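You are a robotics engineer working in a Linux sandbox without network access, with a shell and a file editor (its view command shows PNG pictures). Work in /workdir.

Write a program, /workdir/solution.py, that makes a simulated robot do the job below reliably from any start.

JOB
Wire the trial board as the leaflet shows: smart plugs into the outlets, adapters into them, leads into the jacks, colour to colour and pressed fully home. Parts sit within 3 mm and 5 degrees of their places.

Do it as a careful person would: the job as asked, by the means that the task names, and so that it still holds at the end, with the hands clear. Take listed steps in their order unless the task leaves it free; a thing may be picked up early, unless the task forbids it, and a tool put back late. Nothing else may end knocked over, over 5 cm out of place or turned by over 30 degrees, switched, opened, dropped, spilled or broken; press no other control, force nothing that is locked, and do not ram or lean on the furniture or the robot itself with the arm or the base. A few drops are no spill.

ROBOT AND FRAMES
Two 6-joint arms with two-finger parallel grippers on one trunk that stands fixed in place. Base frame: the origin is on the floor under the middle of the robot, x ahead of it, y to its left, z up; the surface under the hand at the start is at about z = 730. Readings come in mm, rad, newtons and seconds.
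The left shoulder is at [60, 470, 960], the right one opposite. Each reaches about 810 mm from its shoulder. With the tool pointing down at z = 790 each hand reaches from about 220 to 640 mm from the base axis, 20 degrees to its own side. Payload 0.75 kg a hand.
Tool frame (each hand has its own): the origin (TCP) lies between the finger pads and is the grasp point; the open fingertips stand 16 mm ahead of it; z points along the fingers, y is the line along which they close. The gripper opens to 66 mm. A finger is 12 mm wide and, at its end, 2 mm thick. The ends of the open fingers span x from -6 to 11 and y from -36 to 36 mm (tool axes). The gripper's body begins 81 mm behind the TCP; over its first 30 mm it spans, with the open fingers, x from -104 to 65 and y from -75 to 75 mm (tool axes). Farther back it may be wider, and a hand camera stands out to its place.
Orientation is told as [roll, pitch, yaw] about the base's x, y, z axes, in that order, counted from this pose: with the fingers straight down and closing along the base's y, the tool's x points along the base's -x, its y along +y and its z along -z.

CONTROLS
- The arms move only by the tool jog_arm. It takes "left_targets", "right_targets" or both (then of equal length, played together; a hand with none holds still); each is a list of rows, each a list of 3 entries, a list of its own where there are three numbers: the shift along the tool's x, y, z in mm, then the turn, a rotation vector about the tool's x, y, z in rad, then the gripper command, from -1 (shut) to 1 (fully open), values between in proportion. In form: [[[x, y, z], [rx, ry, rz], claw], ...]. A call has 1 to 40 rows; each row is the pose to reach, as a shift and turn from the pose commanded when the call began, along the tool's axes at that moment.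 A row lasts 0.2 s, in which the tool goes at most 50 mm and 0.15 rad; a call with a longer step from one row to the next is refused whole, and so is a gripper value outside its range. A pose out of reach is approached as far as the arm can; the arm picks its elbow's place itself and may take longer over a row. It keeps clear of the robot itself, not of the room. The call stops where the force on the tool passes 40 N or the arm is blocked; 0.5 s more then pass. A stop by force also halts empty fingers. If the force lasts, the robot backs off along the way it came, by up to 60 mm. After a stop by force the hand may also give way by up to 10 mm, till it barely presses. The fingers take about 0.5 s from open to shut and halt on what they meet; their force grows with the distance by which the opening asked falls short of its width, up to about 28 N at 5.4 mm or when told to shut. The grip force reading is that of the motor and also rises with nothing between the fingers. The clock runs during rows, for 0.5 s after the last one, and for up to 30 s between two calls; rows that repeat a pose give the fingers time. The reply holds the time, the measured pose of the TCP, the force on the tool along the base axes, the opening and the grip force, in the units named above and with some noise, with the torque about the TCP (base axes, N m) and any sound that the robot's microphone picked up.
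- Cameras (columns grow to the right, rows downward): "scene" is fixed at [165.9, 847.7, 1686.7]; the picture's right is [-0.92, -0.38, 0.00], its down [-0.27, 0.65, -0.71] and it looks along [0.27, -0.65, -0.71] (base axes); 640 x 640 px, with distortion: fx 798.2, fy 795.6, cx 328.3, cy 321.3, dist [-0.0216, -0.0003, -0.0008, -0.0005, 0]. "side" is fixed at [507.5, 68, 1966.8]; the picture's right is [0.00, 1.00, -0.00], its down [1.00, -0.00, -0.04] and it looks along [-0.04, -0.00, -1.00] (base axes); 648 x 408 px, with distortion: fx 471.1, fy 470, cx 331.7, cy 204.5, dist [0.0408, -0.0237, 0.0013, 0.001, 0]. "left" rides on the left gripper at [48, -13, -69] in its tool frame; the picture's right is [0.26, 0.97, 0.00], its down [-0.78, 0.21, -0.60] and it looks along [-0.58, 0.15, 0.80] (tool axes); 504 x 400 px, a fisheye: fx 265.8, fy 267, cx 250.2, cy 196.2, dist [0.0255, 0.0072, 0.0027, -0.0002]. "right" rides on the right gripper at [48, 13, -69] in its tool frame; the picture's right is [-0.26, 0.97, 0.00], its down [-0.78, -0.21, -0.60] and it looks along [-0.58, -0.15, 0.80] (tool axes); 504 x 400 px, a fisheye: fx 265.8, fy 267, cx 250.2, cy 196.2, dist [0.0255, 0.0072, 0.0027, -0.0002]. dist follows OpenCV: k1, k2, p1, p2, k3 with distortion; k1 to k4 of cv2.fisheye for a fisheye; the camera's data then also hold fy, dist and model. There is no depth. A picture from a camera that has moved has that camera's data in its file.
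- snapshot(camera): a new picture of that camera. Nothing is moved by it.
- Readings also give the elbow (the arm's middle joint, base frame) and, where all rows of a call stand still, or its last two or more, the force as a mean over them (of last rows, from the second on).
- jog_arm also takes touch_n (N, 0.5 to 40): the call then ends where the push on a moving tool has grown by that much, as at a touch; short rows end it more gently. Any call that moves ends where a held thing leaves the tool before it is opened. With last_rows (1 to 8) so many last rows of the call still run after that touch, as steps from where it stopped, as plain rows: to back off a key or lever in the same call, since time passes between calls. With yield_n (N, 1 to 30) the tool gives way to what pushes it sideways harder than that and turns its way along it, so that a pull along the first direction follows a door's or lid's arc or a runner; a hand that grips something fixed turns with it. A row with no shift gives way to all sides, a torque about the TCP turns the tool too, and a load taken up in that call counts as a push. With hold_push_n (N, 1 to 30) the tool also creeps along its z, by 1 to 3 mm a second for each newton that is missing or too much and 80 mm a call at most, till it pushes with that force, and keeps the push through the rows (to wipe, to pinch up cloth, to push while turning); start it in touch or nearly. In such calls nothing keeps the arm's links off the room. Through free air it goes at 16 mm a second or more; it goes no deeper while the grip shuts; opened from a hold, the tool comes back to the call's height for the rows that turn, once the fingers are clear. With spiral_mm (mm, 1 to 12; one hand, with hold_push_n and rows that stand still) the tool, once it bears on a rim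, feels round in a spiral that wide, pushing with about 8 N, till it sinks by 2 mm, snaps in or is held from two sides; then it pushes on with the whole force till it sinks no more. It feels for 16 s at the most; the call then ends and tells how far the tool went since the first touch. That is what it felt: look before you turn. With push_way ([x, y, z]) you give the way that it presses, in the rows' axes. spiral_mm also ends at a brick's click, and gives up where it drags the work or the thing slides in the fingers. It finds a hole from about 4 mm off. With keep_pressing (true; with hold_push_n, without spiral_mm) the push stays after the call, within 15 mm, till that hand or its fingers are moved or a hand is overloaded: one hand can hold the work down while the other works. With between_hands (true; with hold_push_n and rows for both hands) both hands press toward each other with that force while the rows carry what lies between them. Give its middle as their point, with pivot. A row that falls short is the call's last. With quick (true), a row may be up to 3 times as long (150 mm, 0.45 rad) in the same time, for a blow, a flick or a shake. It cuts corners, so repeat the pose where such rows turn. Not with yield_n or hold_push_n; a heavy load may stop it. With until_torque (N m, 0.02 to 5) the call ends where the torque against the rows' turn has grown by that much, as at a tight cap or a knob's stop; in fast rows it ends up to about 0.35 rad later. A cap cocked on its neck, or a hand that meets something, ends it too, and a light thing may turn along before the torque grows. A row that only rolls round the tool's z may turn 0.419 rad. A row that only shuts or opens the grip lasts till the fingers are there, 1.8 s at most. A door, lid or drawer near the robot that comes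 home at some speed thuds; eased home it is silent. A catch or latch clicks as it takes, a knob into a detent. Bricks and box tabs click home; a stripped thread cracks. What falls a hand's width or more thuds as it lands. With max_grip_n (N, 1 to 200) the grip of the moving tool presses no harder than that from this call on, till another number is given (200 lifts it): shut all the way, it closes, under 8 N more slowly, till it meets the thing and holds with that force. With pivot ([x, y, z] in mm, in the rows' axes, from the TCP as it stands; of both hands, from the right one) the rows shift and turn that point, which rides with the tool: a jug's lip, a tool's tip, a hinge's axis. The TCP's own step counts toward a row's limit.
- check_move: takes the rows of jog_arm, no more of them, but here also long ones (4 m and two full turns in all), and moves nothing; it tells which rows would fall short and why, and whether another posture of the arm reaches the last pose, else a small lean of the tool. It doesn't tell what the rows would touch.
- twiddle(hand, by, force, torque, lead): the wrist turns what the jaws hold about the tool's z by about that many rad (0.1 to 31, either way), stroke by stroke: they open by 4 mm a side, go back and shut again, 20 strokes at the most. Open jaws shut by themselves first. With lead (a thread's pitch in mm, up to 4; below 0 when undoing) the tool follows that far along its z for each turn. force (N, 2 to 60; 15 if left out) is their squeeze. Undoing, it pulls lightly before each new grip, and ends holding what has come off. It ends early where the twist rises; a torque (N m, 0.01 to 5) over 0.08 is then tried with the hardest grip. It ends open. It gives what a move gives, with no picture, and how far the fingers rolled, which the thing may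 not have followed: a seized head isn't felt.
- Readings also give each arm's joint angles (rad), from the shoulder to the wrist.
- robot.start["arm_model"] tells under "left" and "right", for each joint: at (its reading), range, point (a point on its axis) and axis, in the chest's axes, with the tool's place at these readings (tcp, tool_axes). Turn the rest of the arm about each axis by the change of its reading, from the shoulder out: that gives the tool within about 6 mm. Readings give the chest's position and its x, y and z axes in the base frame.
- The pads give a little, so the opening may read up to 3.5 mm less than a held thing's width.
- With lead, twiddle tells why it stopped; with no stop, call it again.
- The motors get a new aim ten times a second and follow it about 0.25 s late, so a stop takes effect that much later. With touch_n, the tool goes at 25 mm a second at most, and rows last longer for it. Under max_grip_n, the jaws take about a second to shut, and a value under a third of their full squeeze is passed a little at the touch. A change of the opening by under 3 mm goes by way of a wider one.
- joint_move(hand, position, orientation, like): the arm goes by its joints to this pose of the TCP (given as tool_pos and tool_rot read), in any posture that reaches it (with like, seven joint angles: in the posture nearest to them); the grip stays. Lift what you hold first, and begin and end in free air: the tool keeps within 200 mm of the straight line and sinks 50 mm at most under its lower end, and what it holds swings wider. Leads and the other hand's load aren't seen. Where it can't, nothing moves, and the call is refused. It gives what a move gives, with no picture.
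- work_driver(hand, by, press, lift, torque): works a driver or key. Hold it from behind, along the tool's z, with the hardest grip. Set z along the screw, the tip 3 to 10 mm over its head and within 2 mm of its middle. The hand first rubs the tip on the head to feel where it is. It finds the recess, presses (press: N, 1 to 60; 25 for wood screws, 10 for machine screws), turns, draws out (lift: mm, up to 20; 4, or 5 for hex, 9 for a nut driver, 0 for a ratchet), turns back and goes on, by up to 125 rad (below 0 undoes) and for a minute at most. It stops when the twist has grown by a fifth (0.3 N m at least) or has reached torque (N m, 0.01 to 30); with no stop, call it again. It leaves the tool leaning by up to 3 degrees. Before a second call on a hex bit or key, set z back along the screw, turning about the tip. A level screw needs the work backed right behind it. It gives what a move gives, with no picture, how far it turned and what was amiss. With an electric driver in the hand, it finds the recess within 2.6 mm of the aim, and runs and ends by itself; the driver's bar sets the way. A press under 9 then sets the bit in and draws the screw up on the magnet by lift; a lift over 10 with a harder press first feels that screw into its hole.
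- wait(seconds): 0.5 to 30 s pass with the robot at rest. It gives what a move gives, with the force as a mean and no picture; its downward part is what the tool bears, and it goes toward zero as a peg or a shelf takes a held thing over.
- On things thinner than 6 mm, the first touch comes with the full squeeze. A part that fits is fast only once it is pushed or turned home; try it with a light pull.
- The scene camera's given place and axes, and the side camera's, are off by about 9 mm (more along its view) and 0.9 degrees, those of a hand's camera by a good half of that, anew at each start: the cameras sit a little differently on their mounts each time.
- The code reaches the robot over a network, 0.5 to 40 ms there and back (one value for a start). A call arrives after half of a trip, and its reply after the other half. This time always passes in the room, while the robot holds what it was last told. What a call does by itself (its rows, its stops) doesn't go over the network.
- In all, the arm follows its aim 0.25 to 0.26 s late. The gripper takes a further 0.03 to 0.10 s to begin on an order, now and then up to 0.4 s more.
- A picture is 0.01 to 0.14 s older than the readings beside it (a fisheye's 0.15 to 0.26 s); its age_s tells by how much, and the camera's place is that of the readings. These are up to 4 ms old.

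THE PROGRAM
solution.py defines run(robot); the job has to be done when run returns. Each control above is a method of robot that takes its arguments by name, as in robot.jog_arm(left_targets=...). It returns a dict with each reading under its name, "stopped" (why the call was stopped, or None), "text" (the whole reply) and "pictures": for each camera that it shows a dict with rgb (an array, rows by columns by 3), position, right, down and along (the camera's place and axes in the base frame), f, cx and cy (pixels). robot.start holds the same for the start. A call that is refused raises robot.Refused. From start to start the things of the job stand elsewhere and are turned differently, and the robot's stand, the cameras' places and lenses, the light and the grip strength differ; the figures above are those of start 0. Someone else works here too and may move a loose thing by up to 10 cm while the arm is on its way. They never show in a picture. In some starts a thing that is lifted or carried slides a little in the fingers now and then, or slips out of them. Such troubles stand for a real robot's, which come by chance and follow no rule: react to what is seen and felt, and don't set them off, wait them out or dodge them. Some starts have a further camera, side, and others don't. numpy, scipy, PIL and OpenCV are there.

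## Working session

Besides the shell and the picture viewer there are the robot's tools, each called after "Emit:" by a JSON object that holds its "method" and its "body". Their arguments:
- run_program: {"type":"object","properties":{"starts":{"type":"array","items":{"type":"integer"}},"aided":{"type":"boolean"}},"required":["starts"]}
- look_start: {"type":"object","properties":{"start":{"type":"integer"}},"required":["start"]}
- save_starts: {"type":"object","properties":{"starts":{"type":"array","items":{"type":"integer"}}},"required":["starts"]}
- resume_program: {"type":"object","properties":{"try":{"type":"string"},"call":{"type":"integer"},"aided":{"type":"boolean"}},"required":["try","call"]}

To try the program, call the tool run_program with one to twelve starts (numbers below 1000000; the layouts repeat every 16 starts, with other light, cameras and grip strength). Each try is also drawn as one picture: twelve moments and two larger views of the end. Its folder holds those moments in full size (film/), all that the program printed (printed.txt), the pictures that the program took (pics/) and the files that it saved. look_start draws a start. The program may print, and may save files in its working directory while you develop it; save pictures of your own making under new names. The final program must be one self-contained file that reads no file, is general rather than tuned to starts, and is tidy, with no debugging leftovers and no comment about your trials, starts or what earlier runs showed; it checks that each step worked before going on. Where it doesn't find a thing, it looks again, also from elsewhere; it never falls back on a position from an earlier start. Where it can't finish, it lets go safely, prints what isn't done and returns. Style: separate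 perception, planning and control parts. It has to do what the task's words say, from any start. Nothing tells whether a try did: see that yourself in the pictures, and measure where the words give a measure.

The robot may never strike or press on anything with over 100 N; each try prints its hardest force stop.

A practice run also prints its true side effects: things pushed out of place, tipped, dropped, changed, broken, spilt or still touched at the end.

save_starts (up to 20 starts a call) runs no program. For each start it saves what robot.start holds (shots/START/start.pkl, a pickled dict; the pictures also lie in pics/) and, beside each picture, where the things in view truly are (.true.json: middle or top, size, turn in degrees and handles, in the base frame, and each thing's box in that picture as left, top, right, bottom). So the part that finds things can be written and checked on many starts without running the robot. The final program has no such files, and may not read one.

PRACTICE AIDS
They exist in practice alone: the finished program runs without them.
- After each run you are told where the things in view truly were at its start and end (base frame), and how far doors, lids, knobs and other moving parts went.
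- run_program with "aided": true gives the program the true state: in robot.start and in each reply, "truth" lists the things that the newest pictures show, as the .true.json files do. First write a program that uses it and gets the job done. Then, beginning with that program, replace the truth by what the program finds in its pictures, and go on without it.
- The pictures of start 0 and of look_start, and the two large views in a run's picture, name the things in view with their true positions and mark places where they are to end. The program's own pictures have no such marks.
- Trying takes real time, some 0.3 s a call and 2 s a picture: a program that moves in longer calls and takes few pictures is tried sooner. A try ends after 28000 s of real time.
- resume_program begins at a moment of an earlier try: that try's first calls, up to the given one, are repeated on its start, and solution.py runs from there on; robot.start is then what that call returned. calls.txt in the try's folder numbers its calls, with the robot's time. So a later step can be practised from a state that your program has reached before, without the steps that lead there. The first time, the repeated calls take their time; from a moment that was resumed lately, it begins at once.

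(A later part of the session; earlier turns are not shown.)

```bash
cd /workdir && cat src/e_kinematics.py src/f_eyes.py src/g_world.py
```

```text
# =============================================================================
# Perception: where the hands truly are
# =============================================================================

HANDS = ("left", "right")


class Linkage:
    """Kinematics of one arm, from the robot's own description; works on one posture or on many.

    The angles are those of waist, shoulder, elbow, forearm roll, wrist bend and wrist roll.
    """

    def __init__(self, start, hand):
        model = start["arm_model"][hand]
        joints = [i for i, (low, high) in enumerate(model["range"]) if high > low]
        chest = np.asarray(start["chest position"], float)
        points = np.asarray(model["point"], float)[joints] + chest
        tool_axes = Rotation.from_matrix(np.array(model["tool_axes"], float).T).as_matrix()
        tool = pose(tool_axes, np.asarray(model["tcp"], float) + chest)
        self.shoulder = points[1]
        self.upper_arm, self.forearm = norm(points[2] - points[1]), norm(points[4] - points[2])
        self.hand_length = norm(tool[:3, 3] - points[4])
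        home = self.solve(tool)
        signs = np.sign(dot(self.chain(home)[2], np.asarray(model["axis"], float)[joints]))
        travel = (np.asarray(model["range"], float) - np.asarray(model["at"], float)[:, None])[joints]
        self.limits = np.sort(home[:, None] + signs[:, None] * travel).T

    def chain(self, angles):
        """Tool pose, and each joint's point and axis."""
        waist, lean, elbow, roll, bend, spin = (angles[..., i, None] for i in range(6))
        out, side = np.cos(waist) * EX + np.sin(waist) * EY, np.cos(waist) * EY - np.sin(waist) * EX
        fore = np.sin(lean + elbow) * out + np.cos(lean + elbow) * EZ
        hinge = np.cos(roll) * side + np.sin(roll) * np.cross(fore, side)
        z = np.cos(bend) * fore + np.sin(bend) * np.cross(hinge, fore)
        y = np.cos(spin) * hinge + np.sin(spin) * np.cross(z, hinge)
        shoulder = self.shoulder + 0 * out
        elbow_point = shoulder + self.upper_arm * (np.sin(lean) * out + np.cos(lean) * EZ)
        wrist = elbow_point + self.forearm * fore
        T = np.zeros(angles.shape[:-1] + (4, 4))
        T[..., :3, :] = np.stack([np.cross(y, z), y, z, wrist + self.hand_length * z], -1)
        T[..., 3, 3] = 1
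        return (T, np.stack([shoulder, shoulder, elbow_point, wrist, wrist, wrist], -2),
                np.stack([EZ + 0 * out, side, side, fore, hinge, z], -2))

    def forward(self, angles):
        return self.chain(angles)[0]

    def jacobian(self, angles):
        """The tool's twist, in its own axes, for a turn of each joint."""
        T, points, axes = self.chain(angles)
        return np.hstack([np.cross(axes, T[:3, 3] - points) @ T[:3, :3], axes @ T[:3, :3]]).T

    def to_wrist(self, T):
        return T[..., :3, 3] - self.hand_length * T[..., :3, 2] - self.shoulder

    def spare_reach(self, T):
        return self.upper_arm + self.forearm - norm(self.to_wrist(T))

    def solve(self, T):
        """Angles for a pose; for one out of reach, those of the stretched arm."""
        a, b, wrist = self.upper_arm, self.forearm, self.to_wrist(T)
        distance = np.clip(norm(wrist), 50, a + b)
        waist = np.arctan2(wrist[..., 1], wrist[..., 0])
        lean = (np.arctan2(norm(wrist[..., :2]), wrist[..., 2])
                - np.arccos(np.clip((a * a + distance ** 2 - b * b) / (2 * a * distance), -1, 1)))
        elbow = np.arccos(np.clip((distance ** 2 - a * a - b * b) / (2 * a * b), -1, 1))
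        angles = np.stack([waist, lean, elbow] + [0 * waist] * 3, -1)
        axes = self.chain(angles)[2]
        side, fore, y, z = axes[..., 1, :], axes[..., 3, :], T[..., :3, 1], T[..., :3, 2]
        roll = np.arctan2(dot(z, side), dot(z, np.cross(side, fore)))
        hinge = np.cos(roll)[..., None] * side + np.sin(roll)[..., None] * np.cross(fore, side)
        angles[..., 3], angles[..., 4] = roll, np.arccos(np.clip(dot(z, fore), -1, 1))
        angles[..., 5] = np.arctan2(dot(y, np.cross(z, hinge)), dot(y, hinge))
        return angles

    def loads(self, angles):
        """Rough torque (N m) of the arm's own weight on each joint."""
        T, points, axes = self.chain(angles)
        elbow, wrist = points[..., 2, :], points[..., 4, :]
        torque = 0
        for joints, middle in ((2, (self.shoulder + elbow) / 2), (3, (elbow + wrist) / 2),
                               (6, 0.6 * wrist + 0.4 * T[..., :3, 3])):
            torque += dot(np.cross(middle[..., None, :] - points, -0.008 * EZ), axes) * (np.arange(6) < joints)
        return torque


class ArmModel:
    """Turns read angles into the true pose of the tool: joint offsets, sag under load and a tool offset."""

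    DOUBT = np.r_[np.array([1.5, 1.5, 2, 2, 2, 3]) * DEG, 1e-6, 0.003, 0.004, 0.01, 0.01, 1e-6, 2, 2, 2, np.full(3, 0.7 * DEG)]

    def __init__(self, start, hand):
        self.linkage = Linkage(start, hand)
        self.errors = np.zeros(len(self.DOUBT))

    def bent(self, angles):
        return angles + self.errors[:6] + self.errors[6:12] * self.linkage.loads(angles)

    def tool(self, angles):
        return self.linkage.forward(self.bent(angles)) @ twist_pose(self.errors[12:])

    def angles(self, tool):
        true = self.linkage.solve(tool @ inv(twist_pose(self.errors[12:])))
        rough = true - self.errors[:6]
        return rough - self.errors[6:12] * self.linkage.loads(rough)

    def slopes(self, angles):
        """The tool's twist for a change of each error."""
        jacobian = self.linkage.jacobian(self.bent(angles))
        return np.hstack([jacobian, jacobian * self.linkage.loads(angles), np.eye(6)])


class Calibration:
    """Both arms' errors and the board's place on the table, from all sightings of the board."""

    UNMODELLED = spread(0.6, 0.2)
    SIZE = len(ArmModel.DOUBT)
    PLANAR = [0, 1, 5]

    def __init__(self, start):
        self.arms = {hand: ArmModel(start, hand) for hand in HANDS}
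        self.board = None
        self.sightings = []
        self.prior = 1 / np.r_[ArmModel.DOUBT, ArmModel.DOUBT, 200, 200, 1] ** 2
        self.covariance = np.diag(1 / self.prior)

    def block(self, hand):
        first = HANDS.index(hand) * self.SIZE
        return slice(first, first + self.SIZE)

    def slopes(self, hand, angles, tool):
        """Change of the board's pose as this tool should see it, for each unknown."""
        slopes = np.zeros((6, len(self.prior)))
        slopes[:, self.block(hand)] = -adjoint(inv(self.board) @ tool) @ self.arms[hand].slopes(angles)
        slopes[:, -3:] = np.eye(6)[:, self.PLANAR]
        return slopes

    def tool_doubt(self, hand, angles):
        slopes, block = self.arms[hand].slopes(angles), self.block(hand)
        return slopes @ self.covariance[block, block] @ slopes.T + self.UNMODELLED

    def board_doubt(self, hand, angles):
        tool = self.arms[hand].tool(angles)
        slopes = self.slopes(hand, angles, tool)
        return slopes @ self.covariance @ slopes.T + carry_spread(self.UNMODELLED, tool, self.board)

    def add(self, hand, angles, seen, covariance):
        """Takes in the board's pose as seen from the tool at these angles."""
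        if self.board is None:
            T = self.arms[hand].tool(angles) @ seen
            self.board = shift(T[0, 3], T[1, 3], TABLE_Z) @ turn(EZ, heading(T))
        weight = np.linalg.inv(covariance + carry_spread(self.UNMODELLED, np.eye(4), seen))
        self.sightings = self.sightings[:16] + self.sightings[16:][-24:] + [(hand, angles, seen, weight)]
        for _ in range(3 if len(self.sightings) < 12 else 1):
            self.improve()

    def improve(self):
        values = np.r_[self.arms["left"].errors, self.arms["right"].errors, 0, 0, 0]
        normal, pull = np.diag(self.prior), -self.prior * values
        for hand, angles, seen, weight in self.sightings:
            tool = self.arms[hand].tool(angles)
            miss, slopes = pose_twist(inv(self.board) @ tool @ seen), self.slopes(hand, angles, tool)
            weight = weight * min(1.0, 5 / np.sqrt(miss @ weight @ miss + 1e-9))
            normal += slopes.T @ weight @ slopes
            pull += slopes.T @ weight @ miss
        self.covariance = np.linalg.inv(normal)
        step = self.covariance @ pull
        for hand in HANDS:
            self.arms[hand].errors += step[self.block(hand)]
        self.board = self.board @ shift(*step[-3:-1]) @ turn(EZ, step[-1])


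class View:
    """A hand camera's picture, with the poses of the camera and of the fingers that stand in it."""

    def __init__(self, eye, picture, gap):
        self.hand = eye.hand
        self.photo = Photo(picture, eye.glare)
        self.angles = eye.model.linkage.solve(told_camera_pose(picture) @ inv(eye.told_mount))
        self.model, self.mount = eye.model, eye.mount
        self.finger_shape = fingers_shape(int(round(np.clip(gap, 0, 66))))
        self.place()
        self.photo.hide(self.camera, [self.fingers])

    def place(self):
        """Works the poses out from the arm's model as it is now."""
        self.tool = self.model.tool(self.angles)
        self.camera = self.tool @ self.mount
        self.fingers = (self.finger_shape, self.tool)


class Eye:
    """A hand camera. Its place on the hand is measured from where it sees the open fingers."""

    def __init__(self, robot, hand, model):
        self.robot, self.hand, self.model = robot, hand, model
        self.told_mount = inv(read_tool_pose(robot.start, hand)) @ told_camera_pose(robot.start["pictures"][hand])
        self.mount, self.mount_count = self.told_mount, 0.0
        self.glare, self.glare_weight = USUAL_GLARE, 25.0

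    def snapshot(self):
        return self.robot.snapshot(camera=self.hand)["pictures"][self.hand]

    def look(self, gap):
        return View(self, self.snapshot(), gap)

    def measure_mount(self, picture):
        guess = inv(self.told_mount)
        fit = Fit(Photo(picture, self.glare), np.eye(4), [(fingers_shape(66), guess)], 0,
                  carry_spread(spread(5, 0.6), np.eye(4), guess), reaches=(30, 15, 6, 3))
        if fit.quality > 0.6:
            count = fit.count * fit.quality ** 8
            self.mount_count += count
            self.mount = blend(self.mount, inv(fit.pose), count / self.mount_count)

    def measure_glare(self, fit):
        glare, weight = fit.glare()
        self.glare_weight += weight
        self.glare += (np.clip(glare, -0.2, 1.2) - self.glare) * weight / self.glare_weight


# =============================================================================
# Perception: the things on the table
# =============================================================================

class Part:
    """One plug: where it was last seen, how well, and how far it has got."""

    def __init__(self, kind, colour):
        self.kind, self.colour = kind, colour
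        self.name = "%s %s" % (colour, kind.name)
        self.shape = kind.shapes[colour]
        self.pose = None
        self.merit = 0.0
        self.holder = None
        self.held = self.plugged = self.snapped = self.seated = False
        self.located = self.in_the_way = False
        self.lie = np.eye(4)
        self.pushes = 0
        self.failed_grasps = []

    @property
    def sure(self):
        return self.merit >= (12 if self.kind is BARREL_PLUG else 22)

    @property
    def done(self):
        return self.plugged and self.seated and not self.held and (self.snapped or self.pushes > 1)

    @property
    def standing(self):
        return self.holder is not None and separation(self.holder, self.pose)[0] < 5

    def lose(self):
        self.plugged = self.snapped = self.seated = self.located = False
        self.merit = 0.0

    def socket(self):
        """Its seated pose in the board's axes."""
        if self.kind is BARREL_PLUG:
            return JACKS[self.colour]
        return OUTLETS[self.colour] @ ADAPTER_SEAT if self.kind is ADAPTER else OUTLETS[self.colour]


def flat_doubt(T, sideways, yaw, height=3.0, tilt=2.0):
    """Covariance, in its own axes, of a thing that may have slid and turned on a level face."""
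    return carry_spread(spread((sideways, sideways, height), (tilt, tilt, yaw)), pose(None, T[:3, 3]), T)


class Obstacles:
    """The table and the boxes on it."""

    def __init__(self, world, without=None, leads=False):
        boxes = [(np.eye(4), PLINTH)] + [(world.board, box) for box in BOARD_BOXES]
        for part in world.parts:
            place = world.place_of(part)
            if part.holder is not None:
                boxes.append((part.holder, np.array([part.kind.holder.low, part.kind.holder.high])))
            if part is not without and place is not None:
                boxes.append((place, part.kind.bulk))
                if leads and part.plugged and part.kind is ADAPTER:
                    boxes.append((place, HANGING_LEAD))
        self.boxes = [(inv(T @ shift(*box.mean(0))), (box[1] - box[0]) / 2) for T, box in boxes]

    def clearance(self, poses, points, table=True):
        """For each pose: the least distance of the points that ride with it from any obstacle."""
        places = (points @ np.swapaxes(poses[:, :3, :3], 1, 2) + poses[:, None, :3, 3]).astype(np.float32)
        least = places[..., 2].min(1) - TABLE_Z if table else np.full(len(poses), np.inf)
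        for T, half in self.boxes:
            beyond = np.abs(places @ T[:3, :3].T.astype(np.float32) + T[:3, 3].astype(np.float32)) - half.astype(np.float32)
            least = np.minimum(least, np.maximum(np.maximum(beyond[..., 0], beyond[..., 1]), beyond[..., 2]).min(1))
        return least

    def lower(self, poses, points, way):
        """The poses moved along a way till their points bear on something."""
        poses = poses.copy()
        for _ in range(10):
            poses[:, :3, 3] += (self.clearance(poses, points)[:, None] + 1) * way
        return poses


class World:
    """What is known about the board and the parts, and how a view adds to it."""

    WORKSPACE = np.array([[190, -680], [880, 680]])

    def __init__(self, start):
        self.calibration = Calibration(start)
        self.parts = [Part(kind, colour) for kind in KINDS for colour in COLOURS]

    @property
    def board(self):
        return self.calibration.board

    def part(self, kind, colour):
        return self.parts[3 * KINDS.index(kind) + COLOURS.index(colour)]

    def place_of(self, part):
        return None if part.held else self.board @ part.socket() @ part.lie if part.plugged else part.pose

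    def bodies(self, without=(), board=True):
        """Shapes and poses of all that is known to be where it was seen."""
        bodies = [(BOARD, self.board)] if board and self.board is not None else []
        bodies += [(p.shape, self.place_of(p)) for p in self.parts if p not in without and p.merit and not p.held]
        return bodies + [(p.kind.holder, p.holder) for p in self.parts if p.holder is not None and p.merit]

    # ---- things whose place is roughly known ------------------------------------

    def guess_board(self, view):
        grid = np.array([shift(x, y, TABLE_Z) @ turn(EZ, yaw * DEG) for x in range(380, 661, 20)
                         for y in range(-160, 221, 25) for yaw in range(-30, 31, 10)])
        return grid[support(view.photo, view.camera, BOARD, grid)[0].argmax()]

    def fit_board(self, view, plugs=(), extra=(), strained=False):
        """Fits the board, as one piece with these plugs; None where too little of it is seen."""
        shape = Shape(BOARD.solids + [s.placed(p.socket() @ p.lie) for p in plugs for s in p.shape.solids], 2.5) if plugs else BOARD
        if self.board is None:
            guess = self.guess_board(view)
            doubt = flat_doubt(guess, 15, 5) + carry_spread(self.calibration.tool_doubt(view.hand, view.angles), view.tool, guess)
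        else:
            guess, doubt = self.board, 2 * self.calibration.board_doubt(view.hand, view.angles)
            doubt = doubt + strained * carry_spread(spread(2.5, 1), view.tool, guess)
        if support(view.photo, view.camera, shape, guess[None])[1][0] < 2500:
            return None
        bodies = [(shape, guess), view.fingers, *extra] + self.bodies(plugs, board=False)
        fit = Fit(view.photo, view.camera, bodies, 0, doubt) if np.trace(doubt[:3, :3]) < 60 else None
        if not fit or fit.quality < 0.85:
            start = coarse_fit(view.photo, view.camera, shape, guess, doubt)
            wider = Fit(view.photo, view.camera, bodies, 0, doubt, start)
            fit = wider if not fit or wider.quality > fit.quality else fit
        return None if fit.quality < 0.65 or fit.count < 40 or fit.surprise > 40 else fit

    def sight_board(self, view, extra=(), strained=False):
        """Fits the board and, unless the arm is under strain, refines the calibration; the parts keep their places by the board."""
        fit, former = self.fit_board(view, (), extra, strained), self.board
        if fit and not strained:
            self.calibration.add(view.hand, view.angles, view.mount @ fit.view,
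                                 np.linalg.inv(fit.information + np.linalg.inv(spread(30, 10))))
            view.place()
            for part in self.parts if former is not None else []:
                part.pose, part.holder = (T if T is None else self.board @ inv(former) @ T for T in (part.pose, part.holder))
        return fit

    def fit_part(self, view, part, guess, doubt, coarse=False, standing=False, reaches=(9, 4, 3)):
        """Fits a part's edges; the fit's support tells whether the colour is right, its merit how telling it is."""
        start = coarse_fit(view.photo, view.camera, part.shape, guess, doubt, 300, 5) if coarse else guess
        others = [view.fingers] + self.bodies([part]) + ([(part.kind.holder, start)] if standing else [])
        fit = Fit(view.photo, view.camera, [(part.shape, guess)] + others, 0, doubt, start, reaches)
        score, size = support(view.photo, view.camera, part.shape, fit.pose[None], part.colour)
        slack = 10 + 0.15 * support(view.photo, view.camera, part.shape, fit.pose[None])[1][0]
        fit.support = (score[0] + 0.4 * slack) / (size[0] + slack)
        fit.merit = fit.count * (fit.quality - 0.5) * np.clip((fit.support + 0.15) / 0.45, 0, 1)
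        fit.rank = fit.merit * fit.quality ** 4 + 1e-3 * fit.quality
        return fit

    def refit(self, view, part, guesses, doubt, standing=False, wary=False, least=0.62):
        """Fits a part near some guesses, looking farther and farther; None where it isn't there."""
        doubt = doubt + (len(guesses) > 1) * spread(0, (10, 0, 0))
        fits = [self.fit_part(view, part, guess, doubt, False, standing) for guess in guesses]
        for scale, enough in ((1, 0.88), (6, 0.72)):
            if max(fit.quality for fit in fits) < enough:
                fits += [self.fit_part(view, part, guess, scale * doubt, True, standing) for guess in guesses]
        best = max(fits, key=lambda fit: fit.rank)
        if wary and best.quality < (0.97 if part.kind.rolls else 0.88):
            others = [self.fit_part(view, part, guess, doubt if part.kind.rolls else spread(3, 4), not part.kind.rolls)
                      for guess in part.kind.lookalikes(best.pose)]
            best = max([best] + [fit for fit in others if fit.quality > best.quality + 0.03], key=lambda fit: fit.rank)
        return best if best.quality > least and best.merit > 0 and best.count > 12 else None

    def measure(self, view, part, sideways, yaw):
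        """Brings the pose of a lying part up to date."""
        kind, standing = part.kind, part.standing
        guess = part.pose if standing else kind.grounded(part.pose)
        fit = self.refit(view, part, kind.rollings(guess), flat_doubt(guess, sideways, yaw), standing, not standing)
        if not fit:
            part.lose()
            raise Trouble("the %s is not where it was" % part.name)
        part.pose, part.merit = kind.righted(fit.pose), max(fit.merit, 30)
        if standing:
            self.move_holder(part, fit.pose)

    def move_holder(self, part, place):
        """Notes where a part stands; if that is far from where it stood, the whole holder has gone along."""
        if part.holder is not None and separation(part.holder, place)[0] > 12:
            motion = shift(*place[:2, 3]) @ turn(EZ, heading(place) - heading(part.holder)) @ shift(*-part.holder[:2, 3])
            for other in self.parts:
                if other.kind is part.kind and other is not part and other.holder is not None and not (other.standing and other.sure):
                    other.pose = motion @ other.pose if other.standing else other.pose
                    other.holder = motion @ other.holder
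        part.holder = place

    def measure_grasp(self, view, part, grasp, rolled, settled):
        """The tool's pose in the axes of the part that it holds; a settled grasp is given up only on good grounds."""
        guess = view.tool @ inv(grasp)
        doubt = carry_spread(spread((3, 1, 3), (1.5, 5, 1.5)), view.tool @ shift(*part.kind.pad), guess)
        fit = self.fit_part(view, part, guess, doubt * (0.01 if part.kind.rolls else 0.1)) if settled else None
        if not fit or fit.quality < 0.85:
            anew = self.refit(view, part, part.kind.rollings(guess) if rolled else [guess], doubt, wary=not settled, least=0.52)
            fit = anew if anew and (not fit or anew.quality > fit.quality + 0.1) else fit
        if not fit or fit.quality < 0.52 or fit.merit <= 0:
            raise Trouble("the %s is not to be seen in the hand" % part.name)
        return inv(part.kind.righted(fit.pose)) @ view.tool

    def measure_socket(self, view, part, extra=(), strained=False):
        """The socket's pose: from the board, from the plugs that hide it, or else from the calibration."""
        fit = self.sight_board(view, extra, strained)
        if not fit or fit.count < 70:
            fit = self.fit_board(view, [other for other in self.parts if other.done and other is not part], extra, strained) or fit
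        return (view.camera @ fit.view if fit else self.board) @ part.socket()

    def lie_in(self, view, part, socket):
        """The pose of a plugged part in its socket, or None where it isn't seen there."""
        doubt = spread(0.7 + 2 * np.abs(part.kind.way), 1.5) + part.kind.rolls * spread(0, (4, 0, 0))
        fit = self.refit(view, part, part.kind.rollings(socket @ part.lie), doubt)
        lie = inv(socket) @ part.kind.righted(fit.pose) if fit else None
        return lie if fit and part.kind.entered(lie) else None

    def measure_lie(self, view, part):
        lie = self.lie_in(view, part, self.measure_socket(view, part))
        if lie is None:
            part.lose()
            raise Trouble("the %s is not in its socket" % part.name)
        part.lie, part.seated = lie, part.kind.seated(lie)
        part.pose = self.place_of(part)

    def doubtful(self, view, parts):
        """Those of the plugged parts that a view does not show to be seated."""
        fit = view and self.sight_board(view)
        lies = [self.lie_in(view, part, view.camera @ fit.view @ part.socket()) if fit else None for part in parts]
        return [part for part, lie in zip(parts, lies) if lie is None or not part.kind.seated(lie)]

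    # ---- things whose place is unknown ------------------------------------------

    def blobs(self, view, colour, without):
        """Ray and solid angle of each patch of a colour that no known thing accounts for."""
        known = view.photo.covered(view.camera, [body for body in self.bodies(without) if len(body[0].edge_points)])
        mask = ((view.photo.evidence()[MATERIALS.index(colour)] > 0.2) & ~known).astype(np.uint8)
        count, labels = cv2.connectedComponents(cv2.dilate(mask, np.ones((7, 7))))
        found = []
        for label in range(1, count):
            pixels = np.argwhere((labels == label) & (mask > 0))[:, ::-1]
            if len(pixels) >= 20:
                ray = view.camera[:3, :3] @ view.photo.lens.rays(pixels.mean(0))
                if ray[2] < -0.3:
                    found.append((ray, len(pixels) / view.photo.lens.focal[0] ** 2))
        return found

    def guesses(self, view, part, poses, ray, size, fallen):
        """Moves the poses so that the part's colour comes on a patch; returns the likely ones, best first."""
        points, normals, areas, materials = part.shape.skin()
        own = materials == MATERIALS.index(part.colour)
        shown = np.maximum(-(ray @ poses[:, :3, :3]) @ normals[own].T, 0) * areas[own] + 1e-6
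        offset = (poses[:, :3, :3] @ (shown @ points[own] / shown.sum(1)[:, None])[..., None])[..., 0]
        height = np.full(len(poses), TABLE_Z + 130) if fallen else offset[:, 2] + poses[:, 2, 3]
        poses = poses.copy()
        poses[:, :3, 3] = view.camera[:3, 3] + ((height - view.camera[2, 3]) / ray[2])[:, None] * ray - offset
        if fallen:
            poses = Obstacles(self, part).lower(poses, part.kind.outline, ray)
        share = size * norm(poses[:, :3, 3] + offset - view.camera[:3, 3]) ** 2 / shown.sum(1)
        inside = ((poses[:, :2, 3] > self.WORKSPACE[0]) & (poses[:, :2, 3] < self.WORKSPACE[1])).all(1)
        poses = poses[inside & (share > 0.25) & (share < 2.5)]
        score = support(view.photo, view.camera, part.shape, poses)[0] if len(poses) else np.zeros(0)
        return poses[np.argsort(-score)[:(score > 0).sum()]]

    def explain(self, view, part, ray, size, anyhow):
        """Fits of a part to a patch, each with whether it stands in its holder."""
        kind = part.kind
        families = [(kind.usual_poses, False, 6 if kind.rolls else 3)]
        if anyhow:
            families += [(kind.lying_poses, True, 7), (kind.leaning_poses, True, 5)]
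        finds = []
        for poses, fallen, count in families:
            tried, standing = [], bool(kind.holder) and not fallen
            for guess in self.guesses(view, part, poses, ray, size, fallen)[:300]:
                if len(tried) < count and all(separation(guess, other)[1] > (25 if kind.rolls else 40) * DEG for other in tried):
                    tried.append(guess)
                    doubt = flat_doubt(guess, 6, 10, 4, 10 if poses is kind.leaning_poses else 2) + kind.rolls * spread(0, (12, 0, 0))
                    finds.append((self.fit_part(view, part, guess, doubt, True, standing, (5, 3, 3)), part, standing))
            if any(fit.quality > 0.9 and fit.merit > 12 for fit, _, _ in finds):
                break
        return finds

    def find_in_socket(self, view, part):
        """Looks whether a lost part sticks in its socket, if only halfway."""
        kind, socket = part.kind, self.board @ part.socket()
        guess = socket @ shift(*(-0.3 * kind.prong * kind.way))
        if support(view.photo, view.camera, part.shape, guess[None])[1][0] > 300:
            fit = self.refit(view, part, kind.rollings(guess), spread(4, 6), least=0.8)
            if fit and fit.merit > 15 and kind.entered(inv(socket) @ fit.pose):
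                part.pose, part.merit, part.plugged = kind.righted(fit.pose), 30.0, True
                part.lie = inv(socket) @ part.pose

    def search(self, view, parts, anyhow=None):
        """Looks all over a view for these parts and keeps the best finds; one of them may lie anyhow."""
        for colour in COLOURS:
            wanted = [part for part in parts if part.colour == colour]
            for ray, size in self.blobs(view, colour, parts) if wanted else []:
                finds = [find for part in wanted for find in self.explain(view, part, ray, size, part is anyhow)]
                if finds:
                    fit, part, standing = max(finds, key=lambda find: find[0].merit)
                    whole = view.photo.lens.contains(view.photo.lens.project(apply(fit.view, part.kind.outline))).mean()
                    merit = fit.merit * max(whole, 0.5) ** 3
                    if fit.quality > 0.68 and fit.support > 0.15 and merit > max(part.merit, 3):
                        part.pose, part.merit = part.kind.righted(fit.pose), merit
                        if standing:
                            self.move_holder(part, fit.pose)
```

```bash
cd /workdir && cat src/h_planner.py src/k_arm.py
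```

```text
# =============================================================================
# Planning: grasps, hand-overs and paths
# =============================================================================

APPROACH = 45.0  # a grasp is looked at from this far back along the fingers
SPARE_OPENING = 18.0
LANES = {"blue": -80.0, "red": 0.0, "green": 80.0}  # where the barrel plugs wait with their leads uncrossed


def hand_points(gap):
    """Points on the fingers, the gripper's body and the camera, in the tool's axes."""
    depths, sections = [-81, -35, 18], np.array([[-26, 29, 6.6, 24.5], [-21, 29, 4.7, 24], [-1, 8, 0, 1]])
    points = []
    for z in (18, 12, 6, 0, -8, -16, -25, -35, -48, -62):
        back, front, inner, outer = (np.interp(z, depths, column) for column in sections.T)
        points += [(x, side * (gap / 2 + y), z) for side in (1, -1)
                   for x, y in ((back, outer), ((back + front) / 2, outer), (front, outer), (front, inner), (back, inner))]
    return np.r_[points, box_points([(-104, -75, -140), (65, 75, -81)], (6, 6, 2)),
                 box_points([(35, -32, -81), (68, 32, -62)], (2, 3, 2))]


def looking_pose(position, pitch, yaw=0.0):
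    """Tool pose with the fingers leaning ahead by 'pitch' degrees and the camera behind them."""
    return pose(rot_exp(EZ * yaw * DEG) @ rot_exp(-EY * pitch * DEG) @ TOOL_DOWN, position)


def moved_by(poses, step):
    """The poses shifted by a step along the base axes."""
    out = np.array(poses)
    out[..., :3, 3] += step
    return out


@lru_cache(maxsize=None)
def grasps_of(kind):
    """Tool poses in a part's axes, and the width that each grips."""
    poses, widths = [], []
    for axis, point in kind.pinches:
        for y in (axis, -axis):
            for angle in np.arange(48) * 7.5 * DEG:
                z = rot_exp(axis * angle) @ EX
                rot = np.column_stack([np.cross(y, z), y, z])
                poses.append(pose(rot, point - rot @ kind.pad))
                widths.append(axis @ (kind.case[1] - kind.case[0]))
    return np.array(poses), np.array(widths)


def unrolled(kind, grasp):
    """The grasp as it would be had the plug not rolled between the fingers."""
    return turn(EX, -np.arctan(grasp[2, 1] / grasp[1, 1])) @ grasp if kind.rolls else grasp


def squared(kind, grasp):
    """The grasp as it is once the pads have turned the part flat against them and centred it."""
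    axis = max((side * axis for axis, _ in kind.pinches for side in (1, -1)), key=lambda axis: axis @ grasp[:3, 1])
    z = unit(np.cross(grasp[:3, 0], axis))
    rot, point = np.column_stack([np.cross(axis, z), axis, z]), apply(grasp, kind.pad)
    return pose(rot, point - (point - kind.middle) @ axis * axis - rot @ kind.pad)


def heights(poses, points):
    """For each pose: how far above the table each of the points rides."""
    return poses[:, 2, :3] @ points.T + poses[:, 2, 3:] - TABLE_Z


def posture_cost(model, tools):
    """How awkward each tool pose is for an arm; infinite where it can't be had."""
    linkage = model.linkage
    angles, spare = model.angles(tools), linkage.spare_reach(tools)
    room = np.minimum(angles - linkage.limits[0], linkage.limits[1] - angles).min(-1)
    tilt = np.arccos(np.clip(-tools[..., 2, 2], -1, 1))
    cost = (2 * np.maximum(1 - spare / 45, 0) ** 2 + (tilt / (45 * DEG)) ** 4 + 0.1 * tilt
            + 3 * np.maximum(0.6 - angles[..., 4], 0) + 2 * np.maximum(0.4 - room, 0) + 6 * np.maximum(1 - room / 0.12, 0) ** 2
            + 0.03 * angles[..., 5] ** 2)
    return np.where((spare > 7) & (room > 0.005) & (angles[..., 4] > 0.2) & (tilt < 58 * DEG), cost, np.inf)


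def viewpoints(world, point):
    """Hands and tool poses from which to look aslant at a point: the easiest first, each from another side."""
    tools = np.array([looking_pose(point, pitch, yaw) @ shift(z=-115) for pitch in (5, 20, 35, 50) for yaw in range(-90, 91, 30)])
    tools = tools[Obstacles(world, leads=True).clearance(tools, hand_points(66)) > 12]
    costs = [posture_cost(world.calibration.arms[hand], tools) + (tools[:, 2, 2] < -0.98) for hand in HANDS]
    chosen = []
    for hand, index in zip(*np.unravel_index(np.argsort(costs, None), np.shape(costs))):
        if np.isfinite(costs[hand][index]) and all(norm(tools[index, :3, 2] - tool[:3, 2]) > 0.33 for _, tool in chosen):
            chosen.append((HANDS[hand], tools[index]))
    return chosen[:3]


def free_spots(world, part):
    """Places on the bare table between the arms."""
    spots = np.array([shift(x, y, 0) for x in range(290, 441, 35) for y in range(-120, 121, 40)])
    room = Obstacles(world, part, leads=True).clearance(spots, np.array([[0, 0, TABLE_Z + 5]]), table=False)
    spots = spots[room > min(50 if part.kind.rolls else 85, room.max() - 15)]
    if part.kind.rolls:
        return spots[np.argsort(norm(spots[:, :2, 3] - (310, LANES[part.colour])))[:9]]
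    return spots[::max(1, len(spots) // 9)]


def uprighted(tool):
    """The tool's rotation with its lean brought down to a slight one."""
    axis = np.cross(tool[:3, 2], -EZ)
    return rot_exp(unit(axis) * max(np.arcsin(norm(axis)) - 12 * DEG, 0)) @ tool[:3, :3]


def laying_pose(world, part, model, tool, points):
    """A tool pose that brings the points, however they ride with it, down onto the bare table."""
    upright = pose(uprighted(tool))[None]
    poses = headed(moved_by(upright, (2 - heights(upright, points).min()) * EZ), range(0, 360, 30))
    tools = (free_spots(world, part)[:, None] @ poses).reshape(-1, 4, 4)
    return tools[(posture_cost(model, tools) - 0.3 * tools[:, :3, 1] @ tool[:3, 1]).argmin()]


class GraspPlan:
    """The cheapest way to get one part into its socket, with stops on the table for a new grip if need be."""

    STOP = 2.0

    def __init__(self, world, part, anyhow):
        self.world, self.part, self.kind = world, part, part.kind
        self.models = [world.calibration.arms[hand] for hand in HANDS]
        self.obstacles = Obstacles(world, part)
        self.grasps, self.widths = grasps_of(part.kind)
        rests = self.kind.rests + self.kind.falls * (anyhow and not self.kind.rolls)
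        self.stations = (free_spots(world, part)[:, None] @ headed(rests, range(0, 360, 20))).reshape(-1, 4, 4)
        at_station = self.rest_cost(self.stations, self.grasps, self.widths, thrifty=True)
        self.to_go = self.seat_cost(self.grasps, self.widths)
        off_lane = self.kind.rolls * (self.stations[:, 1, 3] - LANES[part.colour])
        self.toll = self.STOP + 0.5 * (1 - self.stations[:, 0, 0]) + (off_lane / 35) ** 2
        for _ in range(2):
            self.station_to_go = (at_station + self.to_go[:, None]).min((0, 2)) + self.toll
            self.by_station = (at_station + self.station_to_go[:, None]).min(1)
            self.to_go = np.minimum(self.to_go, self.by_station)

    def path_cost(self, paths, widths, thrifty=False):
        """For each hand and each row of tool poses: the worst posture, or infinite where anything is in the way."""
        cost = np.full((len(HANDS), len(paths)), np.inf)
        upright = np.flatnonzero(paths[:, 0, 2, 2] < -0.5)
        for hand, model in enumerate(self.models):
            cost[hand, upright] = posture_cost(model, paths[upright]).max(1)
        for width in np.unique(widths):
            rows = np.flatnonzero(np.isfinite(cost.min(0)) & (widths == width))
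            points = hand_points(width + SPARE_OPENING)
            height = (heights(paths[rows, 0], points) - 10 * (points[:, 2] < -50)).min(1)
            cost[:, rows[height <= -1]], rows = np.inf, rows[height > -1]
            if len(rows):
                checked = paths[rows, :2 if thrifty else 3].reshape(-1, 4, 4)
                points = points[ConvexHull(points).vertices] if thrifty else points
                room = self.obstacles.clearance(checked, points, table=False).reshape(len(rows), -1).min(1)
                cost[:, rows] += np.where(room > 0, 2 * np.maximum(1 - room / 8, 0), np.inf)
        return cost

    def rest_cost(self, places, grasps, widths, thrifty=False):
        """Cost of taking the part from each place, or of leaving it there, for each hand and grasp."""
        tools = (places[:, None] @ grasps).reshape(-1, 4, 4)
        paths = np.stack([tools, tools @ shift(z=-APPROACH), moved_by(tools, 25 * EZ)], 1)
        cost = self.path_cost(paths, np.tile(widths, len(places)), thrifty).reshape(len(HANDS), len(places), -1)
        off_middle = norm(grasps[:, :3, :3] @ self.kind.pad + grasps[:, :3, 3] - self.kind.middle)
        return cost + 0.01 * off_middle + (off_middle / 25) ** 4

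    def seat_cost(self, grasps, widths):
        """Cost of the insertion for each hand and grasp; the camera has to look on from the robot's side."""
        socket = self.world.board @ self.part.socket()
        tools = socket @ grasps
        paths = np.stack([tools, tools @ shift(z=-APPROACH),
                          moved_by(tools, -(self.kind.prong + 18) * socket[:3, :3] @ self.kind.way)], 1)
        pitch = np.arctan2(grasps[:, 0, 2], -grasps[:, 2, 2])
        usable = (grasps[:, 1, 1] > 0.9) & (pitch > -20 * DEG)
        lever = norm(np.cross(grasps[:, :3, :3] @ self.kind.pad + grasps[:, :3, 3] - self.kind.pinches[0][1], self.kind.way))
        cost = 0.5 * ((pitch - 15 * DEG) / (30 * DEG)) ** 2 + (lever / 13) ** 2
        return self.path_cost(paths, widths) + np.where(usable, cost, np.inf)

    def cost_from(self, place, to_go):
        return self.rest_cost(place[None], self.grasps, self.widths)[:, 0] + to_go

    def cheapest(self, cost, grasps, widths):
        """The hand, grasp and width of the least cost, shunning what has failed before."""
        for name, failed in self.part.failed_grasps:
            cost[HANDS.index(name)] += 1.5 * (norm((grasps - failed)[:, :3, :3].reshape(-1, 9)) < 0.25)
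        hand, grasp = np.unravel_index(cost.argmin(), cost.shape)
        if not np.isfinite(cost[hand, grasp]):
            raise Trouble("no way to grasp the " + self.part.name)
        return HANDS[hand], grasps[grasp], widths[grasp]

    def pick(self, place):
        """The hand, grasp and width with which to take the part from this place."""
        self.obstacles = Obstacles(self.world, self.part)
        if self.part.plugged:
            cost = self.seat_cost(self.grasps, self.widths)
        else:
            cost = self.cost_from(self.kind.levelled(place), self.by_station if self.part.in_the_way else self.to_go)
        return self.cheapest(cost, self.grasps, self.widths)

    def snatch(self, place):
        """Like pick, for a part in a tight spot: any grasp, if need be askew, that gets it out of there."""
        place, kind = self.kind.levelled(place), self.kind
        upright = (place @ self.grasps)[:, 2, 2] < -0.4
        leans, twists, lifts = (grid.ravel() for grid in np.meshgrid((0, 12, -12, 24, -24), (0, 20, -20, 40, -40), (0, 2.5, 5)))
        changes = np.array([shift(*kind.pad) @ turn(EZ, twist * DEG) @ turn(EX, lean * DEG) @ shift(*-kind.pad) @ shift(z=-lift)
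                            for lean, twist, lift in zip(leans, twists, lifts)])
        grasps, widths = (self.grasps[upright, None] @ changes).reshape(-1, 4, 4), np.repeat(self.widths[upright], len(changes))
        cost = np.tile((leans / 20) ** 2 + (twists / 30) ** 2 + lifts / 5, upright.sum())
        for width in np.unique(widths):
            points = hand_points(width + SPARE_OPENING) @ grasps[widths == width, :3, :3].swapaxes(1, 2) + grasps[widths == width, None, :3, 3]
            inside = ((points > kind.case[0] - 2) & (points < kind.case[1] + 2)).all(-1).any(-1)
            cost[np.flatnonzero(widths == width)[inside]] = np.inf
        grasps, widths, cost = (array[np.isfinite(cost)] for array in (grasps, widths, cost))
        return self.cheapest(self.rest_cost(place[None], grasps, widths)[:, 0] + cost, grasps, widths)

    def next_stop(self, hand, grasp, width):
        """Where to put down the part that is held so, or None where it can go straight into its socket."""
        self.obstacles = Obstacles(self.world, self.part)
        row, grasps, widths = HANDS.index(hand), grasp[None], np.array([width])
        sunk = -heights(self.stations @ grasp, hand_points(width + SPARE_OPENING)).min(1)
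        stops = moved_by(self.stations, np.clip(sunk, 0, 6)[:, None] * EZ)
        leaving = self.rest_cost(stops, grasps, widths)[row, :, 0] + np.maximum(sunk, 0) / 3
        likely = np.argsort(leaving + self.station_to_go)[:12]
        by_station = [leaving[i] + self.toll[i] + self.cost_from(self.stations[i], self.to_go).min() for i in likely]
        direct = np.inf if self.part.in_the_way else self.seat_cost(grasps, widths)[row, 0]
        if not np.isfinite(min(direct, *by_station)):
            raise Trouble("no way to put down the " + self.part.name)
        return None if direct < min(by_station) + 1 else stops[likely[np.argmin(by_station)]]


def raised(linkage, tool, height):
    """The tool pose lifted to a height, and drawn toward the shoulder as far as the arm's reach asks."""
    tool = moved_by(tool, max(height - tool[2, 3], 0) * EZ)
    wrist, reach = linkage.to_wrist(tool), linkage.upper_arm + linkage.forearm - 12
    share = np.sqrt(max(reach ** 2 - wrist[2] ** 2, 0)) / norm(wrist[:2])
    return moved_by(tool, min(share - 1, 0) * wrist * (1, 1, 0))


def within_reach(linkage, tool):
    """The tool pose, leant about its fingertips as far as the arm's reach asks."""
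    leant = np.array([tool @ turn(EY, angle * DEG) for angle in sorted(range(-24, 25, 2), key=abs)])
    return leant[np.minimum(linkage.spare_reach(leant), 5).argmax()]


def lead_detour(world, part, tool):
    """Tool poses that draw a lead round the board's end to the robot's side, lest it come to lie on the outlets."""
    x, y, _ = apply(inv(world.board), tool[:3, 3])
    if x < -130:
        return []
    low, high = BOARD_BOXES[0, :, 1] + (-60, 60)
    beside = max(y, high) if y > (low + high) / 2 else min(y, low)
    spots = [(min(x, 20), beside)] * bool(beside != y) + [(-160, beside), (-175, part.socket()[1, 3])]
    return [pose(uprighted(tool), apply(world.board, (*spot, 95))) for spot in spots]


def route(model, obstacles, points, start, goal):
    """Postures that lead from one posture to another, going only as high as the obstacles ask."""
    ends = model.tool(np.array([start, goal]))
    end_room = obstacles.clearance(ends, points)
    best, best_lack = None, np.inf
    for height in (None, 790, 815, 840, 865, 890, 920, 960):
        path = [start, goal]
        if height:
            path[1:1] = [model.angles(raised(model.linkage, end, height)) for end in ends if end[2, 3] < height - 3]
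        if norm(ends[0, :2, 3] - ends[1, :2, 3]) > 70 and max(height or 0, ends[:, 2, 3].min()) < 790:
            continue
        tools = model.tool(np.concatenate([np.linspace(a, b, int(np.abs(b - a).max() / 0.03) + 3) for a, b in zip(path, path[1:])]))
        from_ends = norm(tools[:, None, :2, 3] - ends[:, :2, 3])
        wanted = np.minimum((end_room - 3 + 0.2 * from_ends).min(1), 20)
        lack = (wanted - obstacles.clearance(tools, points)).max()
        if lack <= 0:
            return path[1:]
        if lack < best_lack - 2:
            best, best_lack = path[1:], lack
    if best_lack > 15:
        raise Trouble("no free path")
    return best


# =============================================================================
# Control: one soft arm, in the angles of its own readings
# =============================================================================

class Arm:
    """Friction makes each joint trail its command by an amount that depends on the way it last went.

    The commands lead by that amount; what is still missing is learnt as a trim.
    """

    ROW_SHIFT, ROW_TURN = 45.0, 0.14
    RUN_UP = np.array([0.004, 0.012, 0.012, 0.006, 0.006, 0.006])
    STIFFNESS = np.array([260.0, 260.0, 210.0, 40.0, 40.0, 20.0])  # N m / rad

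    def __init__(self, robot, hand, linkage):
        self.robot, self.hand, self.linkage = robot, hand, linkage
        self.claw = 1.0
        self.snaps = 0
        self.adrift = True
        self.trim = np.zeros((2, 6))
        self.way = np.ones(6, int)
        self.take(robot.start)
        self.aim = self.angles
        self.command = self.pose

    def take(self, reply):
        hand = self.hand
        self.pose = read_tool_pose(reply, hand)
        self.angles = self.linkage.solve(self.pose)
        self.posture = list(reply[hand + "_joint angles"])
        self.force = np.array(reply[hand + "_force"], float)
        self.gap = reply[hand + "_finger_gap"]
        self.snaps += any("heard" in line and ("snap" in line or "click" in line) for line in reply["text"].splitlines())

    def lead(self, angles, way):
        """Command minus reading of each joint while it goes down (way 0) or up (way 1)."""
        stretch = norm(self.linkage.to_wrist(self.linkage.forward(angles))[:2]) / 500
        usual = np.array([[-0.002, -0.046 * stretch, -0.014, -0.003, -0.002, -0.002],
                          [0.002, -0.006 * stretch, 0.002, 0.001, 0.002, 0.002]])
        return (usual + self.trim)[way, np.arange(6)]

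    def rebase(self):
        """Makes the commanded pose known; the hand has to be in free air."""
        goal = self.linkage.forward(self.angles + self.lead(self.angles, self.way))
        orientation = Rotation.from_matrix(goal[:3, :3] @ TOOL_DOWN).as_euler("xyz")
        try:
            self.take(self.robot.joint_move(hand=self.hand, position=goal[:3, 3].tolist(),
                                            orientation=orientation.tolist(), like=self.posture))
            self.command, self.aim, self.adrift = goal, self.angles, False
        except self.robot.Refused:
            pass

    def send(self, commands):
        """Plays commanded poses; raises Blocked where the robot stops or falls short."""
        rows, last = [], self.command
        for command in commands:
            distance, angle = separation(last, command)
            count = int(max(distance / self.ROW_SHIFT, angle / self.ROW_TURN)) + 1
            rows += [blend(last, command, (i + 1) / count) for i in range(count)]
            last = command
        for first in range(0, len(rows), 40):
            batch = rows[first:first + 40]
            twists = [pose_twist(inv(self.command) @ row) for row in batch]
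            targets = [[t[:3].tolist(), t[3:].tolist(), self.claw] for t in twists]
            try:
                reply = self.robot.jog_arm(**{self.hand + "_targets": targets})
            except self.robot.Refused as refusal:
                self.aim = self.angles
                raise Blocked(str(refusal))
            self.take(reply)
            self.command = batch[-1]
            if reply["stopped"] or "out of reach" in reply["text"]:
                self.command, self.aim, self.adrift = self.pose, self.angles, True
                raise Blocked(reply["stopped"] or "the %s arm fell short" % self.hand)

    def commands(self, path, pace):
        """Commanded poses that take the joints through the path, about 'pace' mm to a row."""
        commands, last = [], self.aim
        for goal in path:
            distance, angle = separation(self.linkage.forward(last), self.linkage.forward(goal))
            count = int(max(distance / pace, max(angle, np.abs(goal - last).max()) / min(0.12, pace / 200))) + 1
            self.way = np.where(np.abs(goal - last) > 0.001, goal > last, self.way).astype(int)
            for angles in np.linspace(last, goal, count + 1)[1:]:
                commands.append(self.linkage.forward(angles + self.lead(angles, self.way)))
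            last = goal
        self.aim = last
        return commands

    def move(self, path, pace=35.0):
        commands = self.commands(path, pace)
        self.send(commands + commands[-1:])

    def home_in(self, before, goal, within, tries=4):
        """Comes to the goal from the side of 'before', again and again, till the reading is right there."""
        run_up = np.where(goal >= before, 1, -1) * np.maximum(np.abs(goal - before), self.RUN_UP)
        for _ in range(tries):
            commands = self.commands([goal - run_up], 15) + self.commands([goal], 5)
            self.send(commands + commands[-1:])
            self.trim[self.way, np.arange(6)] += np.clip(goal - self.angles, -0.02, 0.02)
            self.trim = np.clip(self.trim, -0.04, 0.04)
            distance, angle = separation(self.pose, self.linkage.forward(goal))
            if distance + 40 * angle < within:
                break

    def press(self, way, force):
        """Leads the joints beyond the aim by what it takes to push along this way (base axes) and no other."""
        push, jacobian = self.linkage.forward(self.aim)[:3, :3].T @ way, self.linkage.jacobian(self.aim)
        motion = np.linalg.lstsq(jacobian, np.r_[push, 0, 0, 0], rcond=None)[0]
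        self.way = np.where(np.abs(motion) > 2e-4, motion > 0, self.way).astype(int)
        torques = 1e-3 * force * push @ jacobian[:3]
        command = self.linkage.forward(self.aim + self.lead(self.aim, self.way) + torques / self.STIFFNESS)
        count = int(separation(self.command, command)[0] / 3) + 1
        self.send([blend(self.command, command, min((i + 1) / count, 1)) for i in range(count + 1)])

    def open_to(self, gap):
        """Sets the opening for the moves to come."""
        self.claw = float(np.clip(gap / 33 - 1, -1, 1))

    def grip(self, gap):
        self.open_to(gap)
        self.send([self.command] * 3)
```

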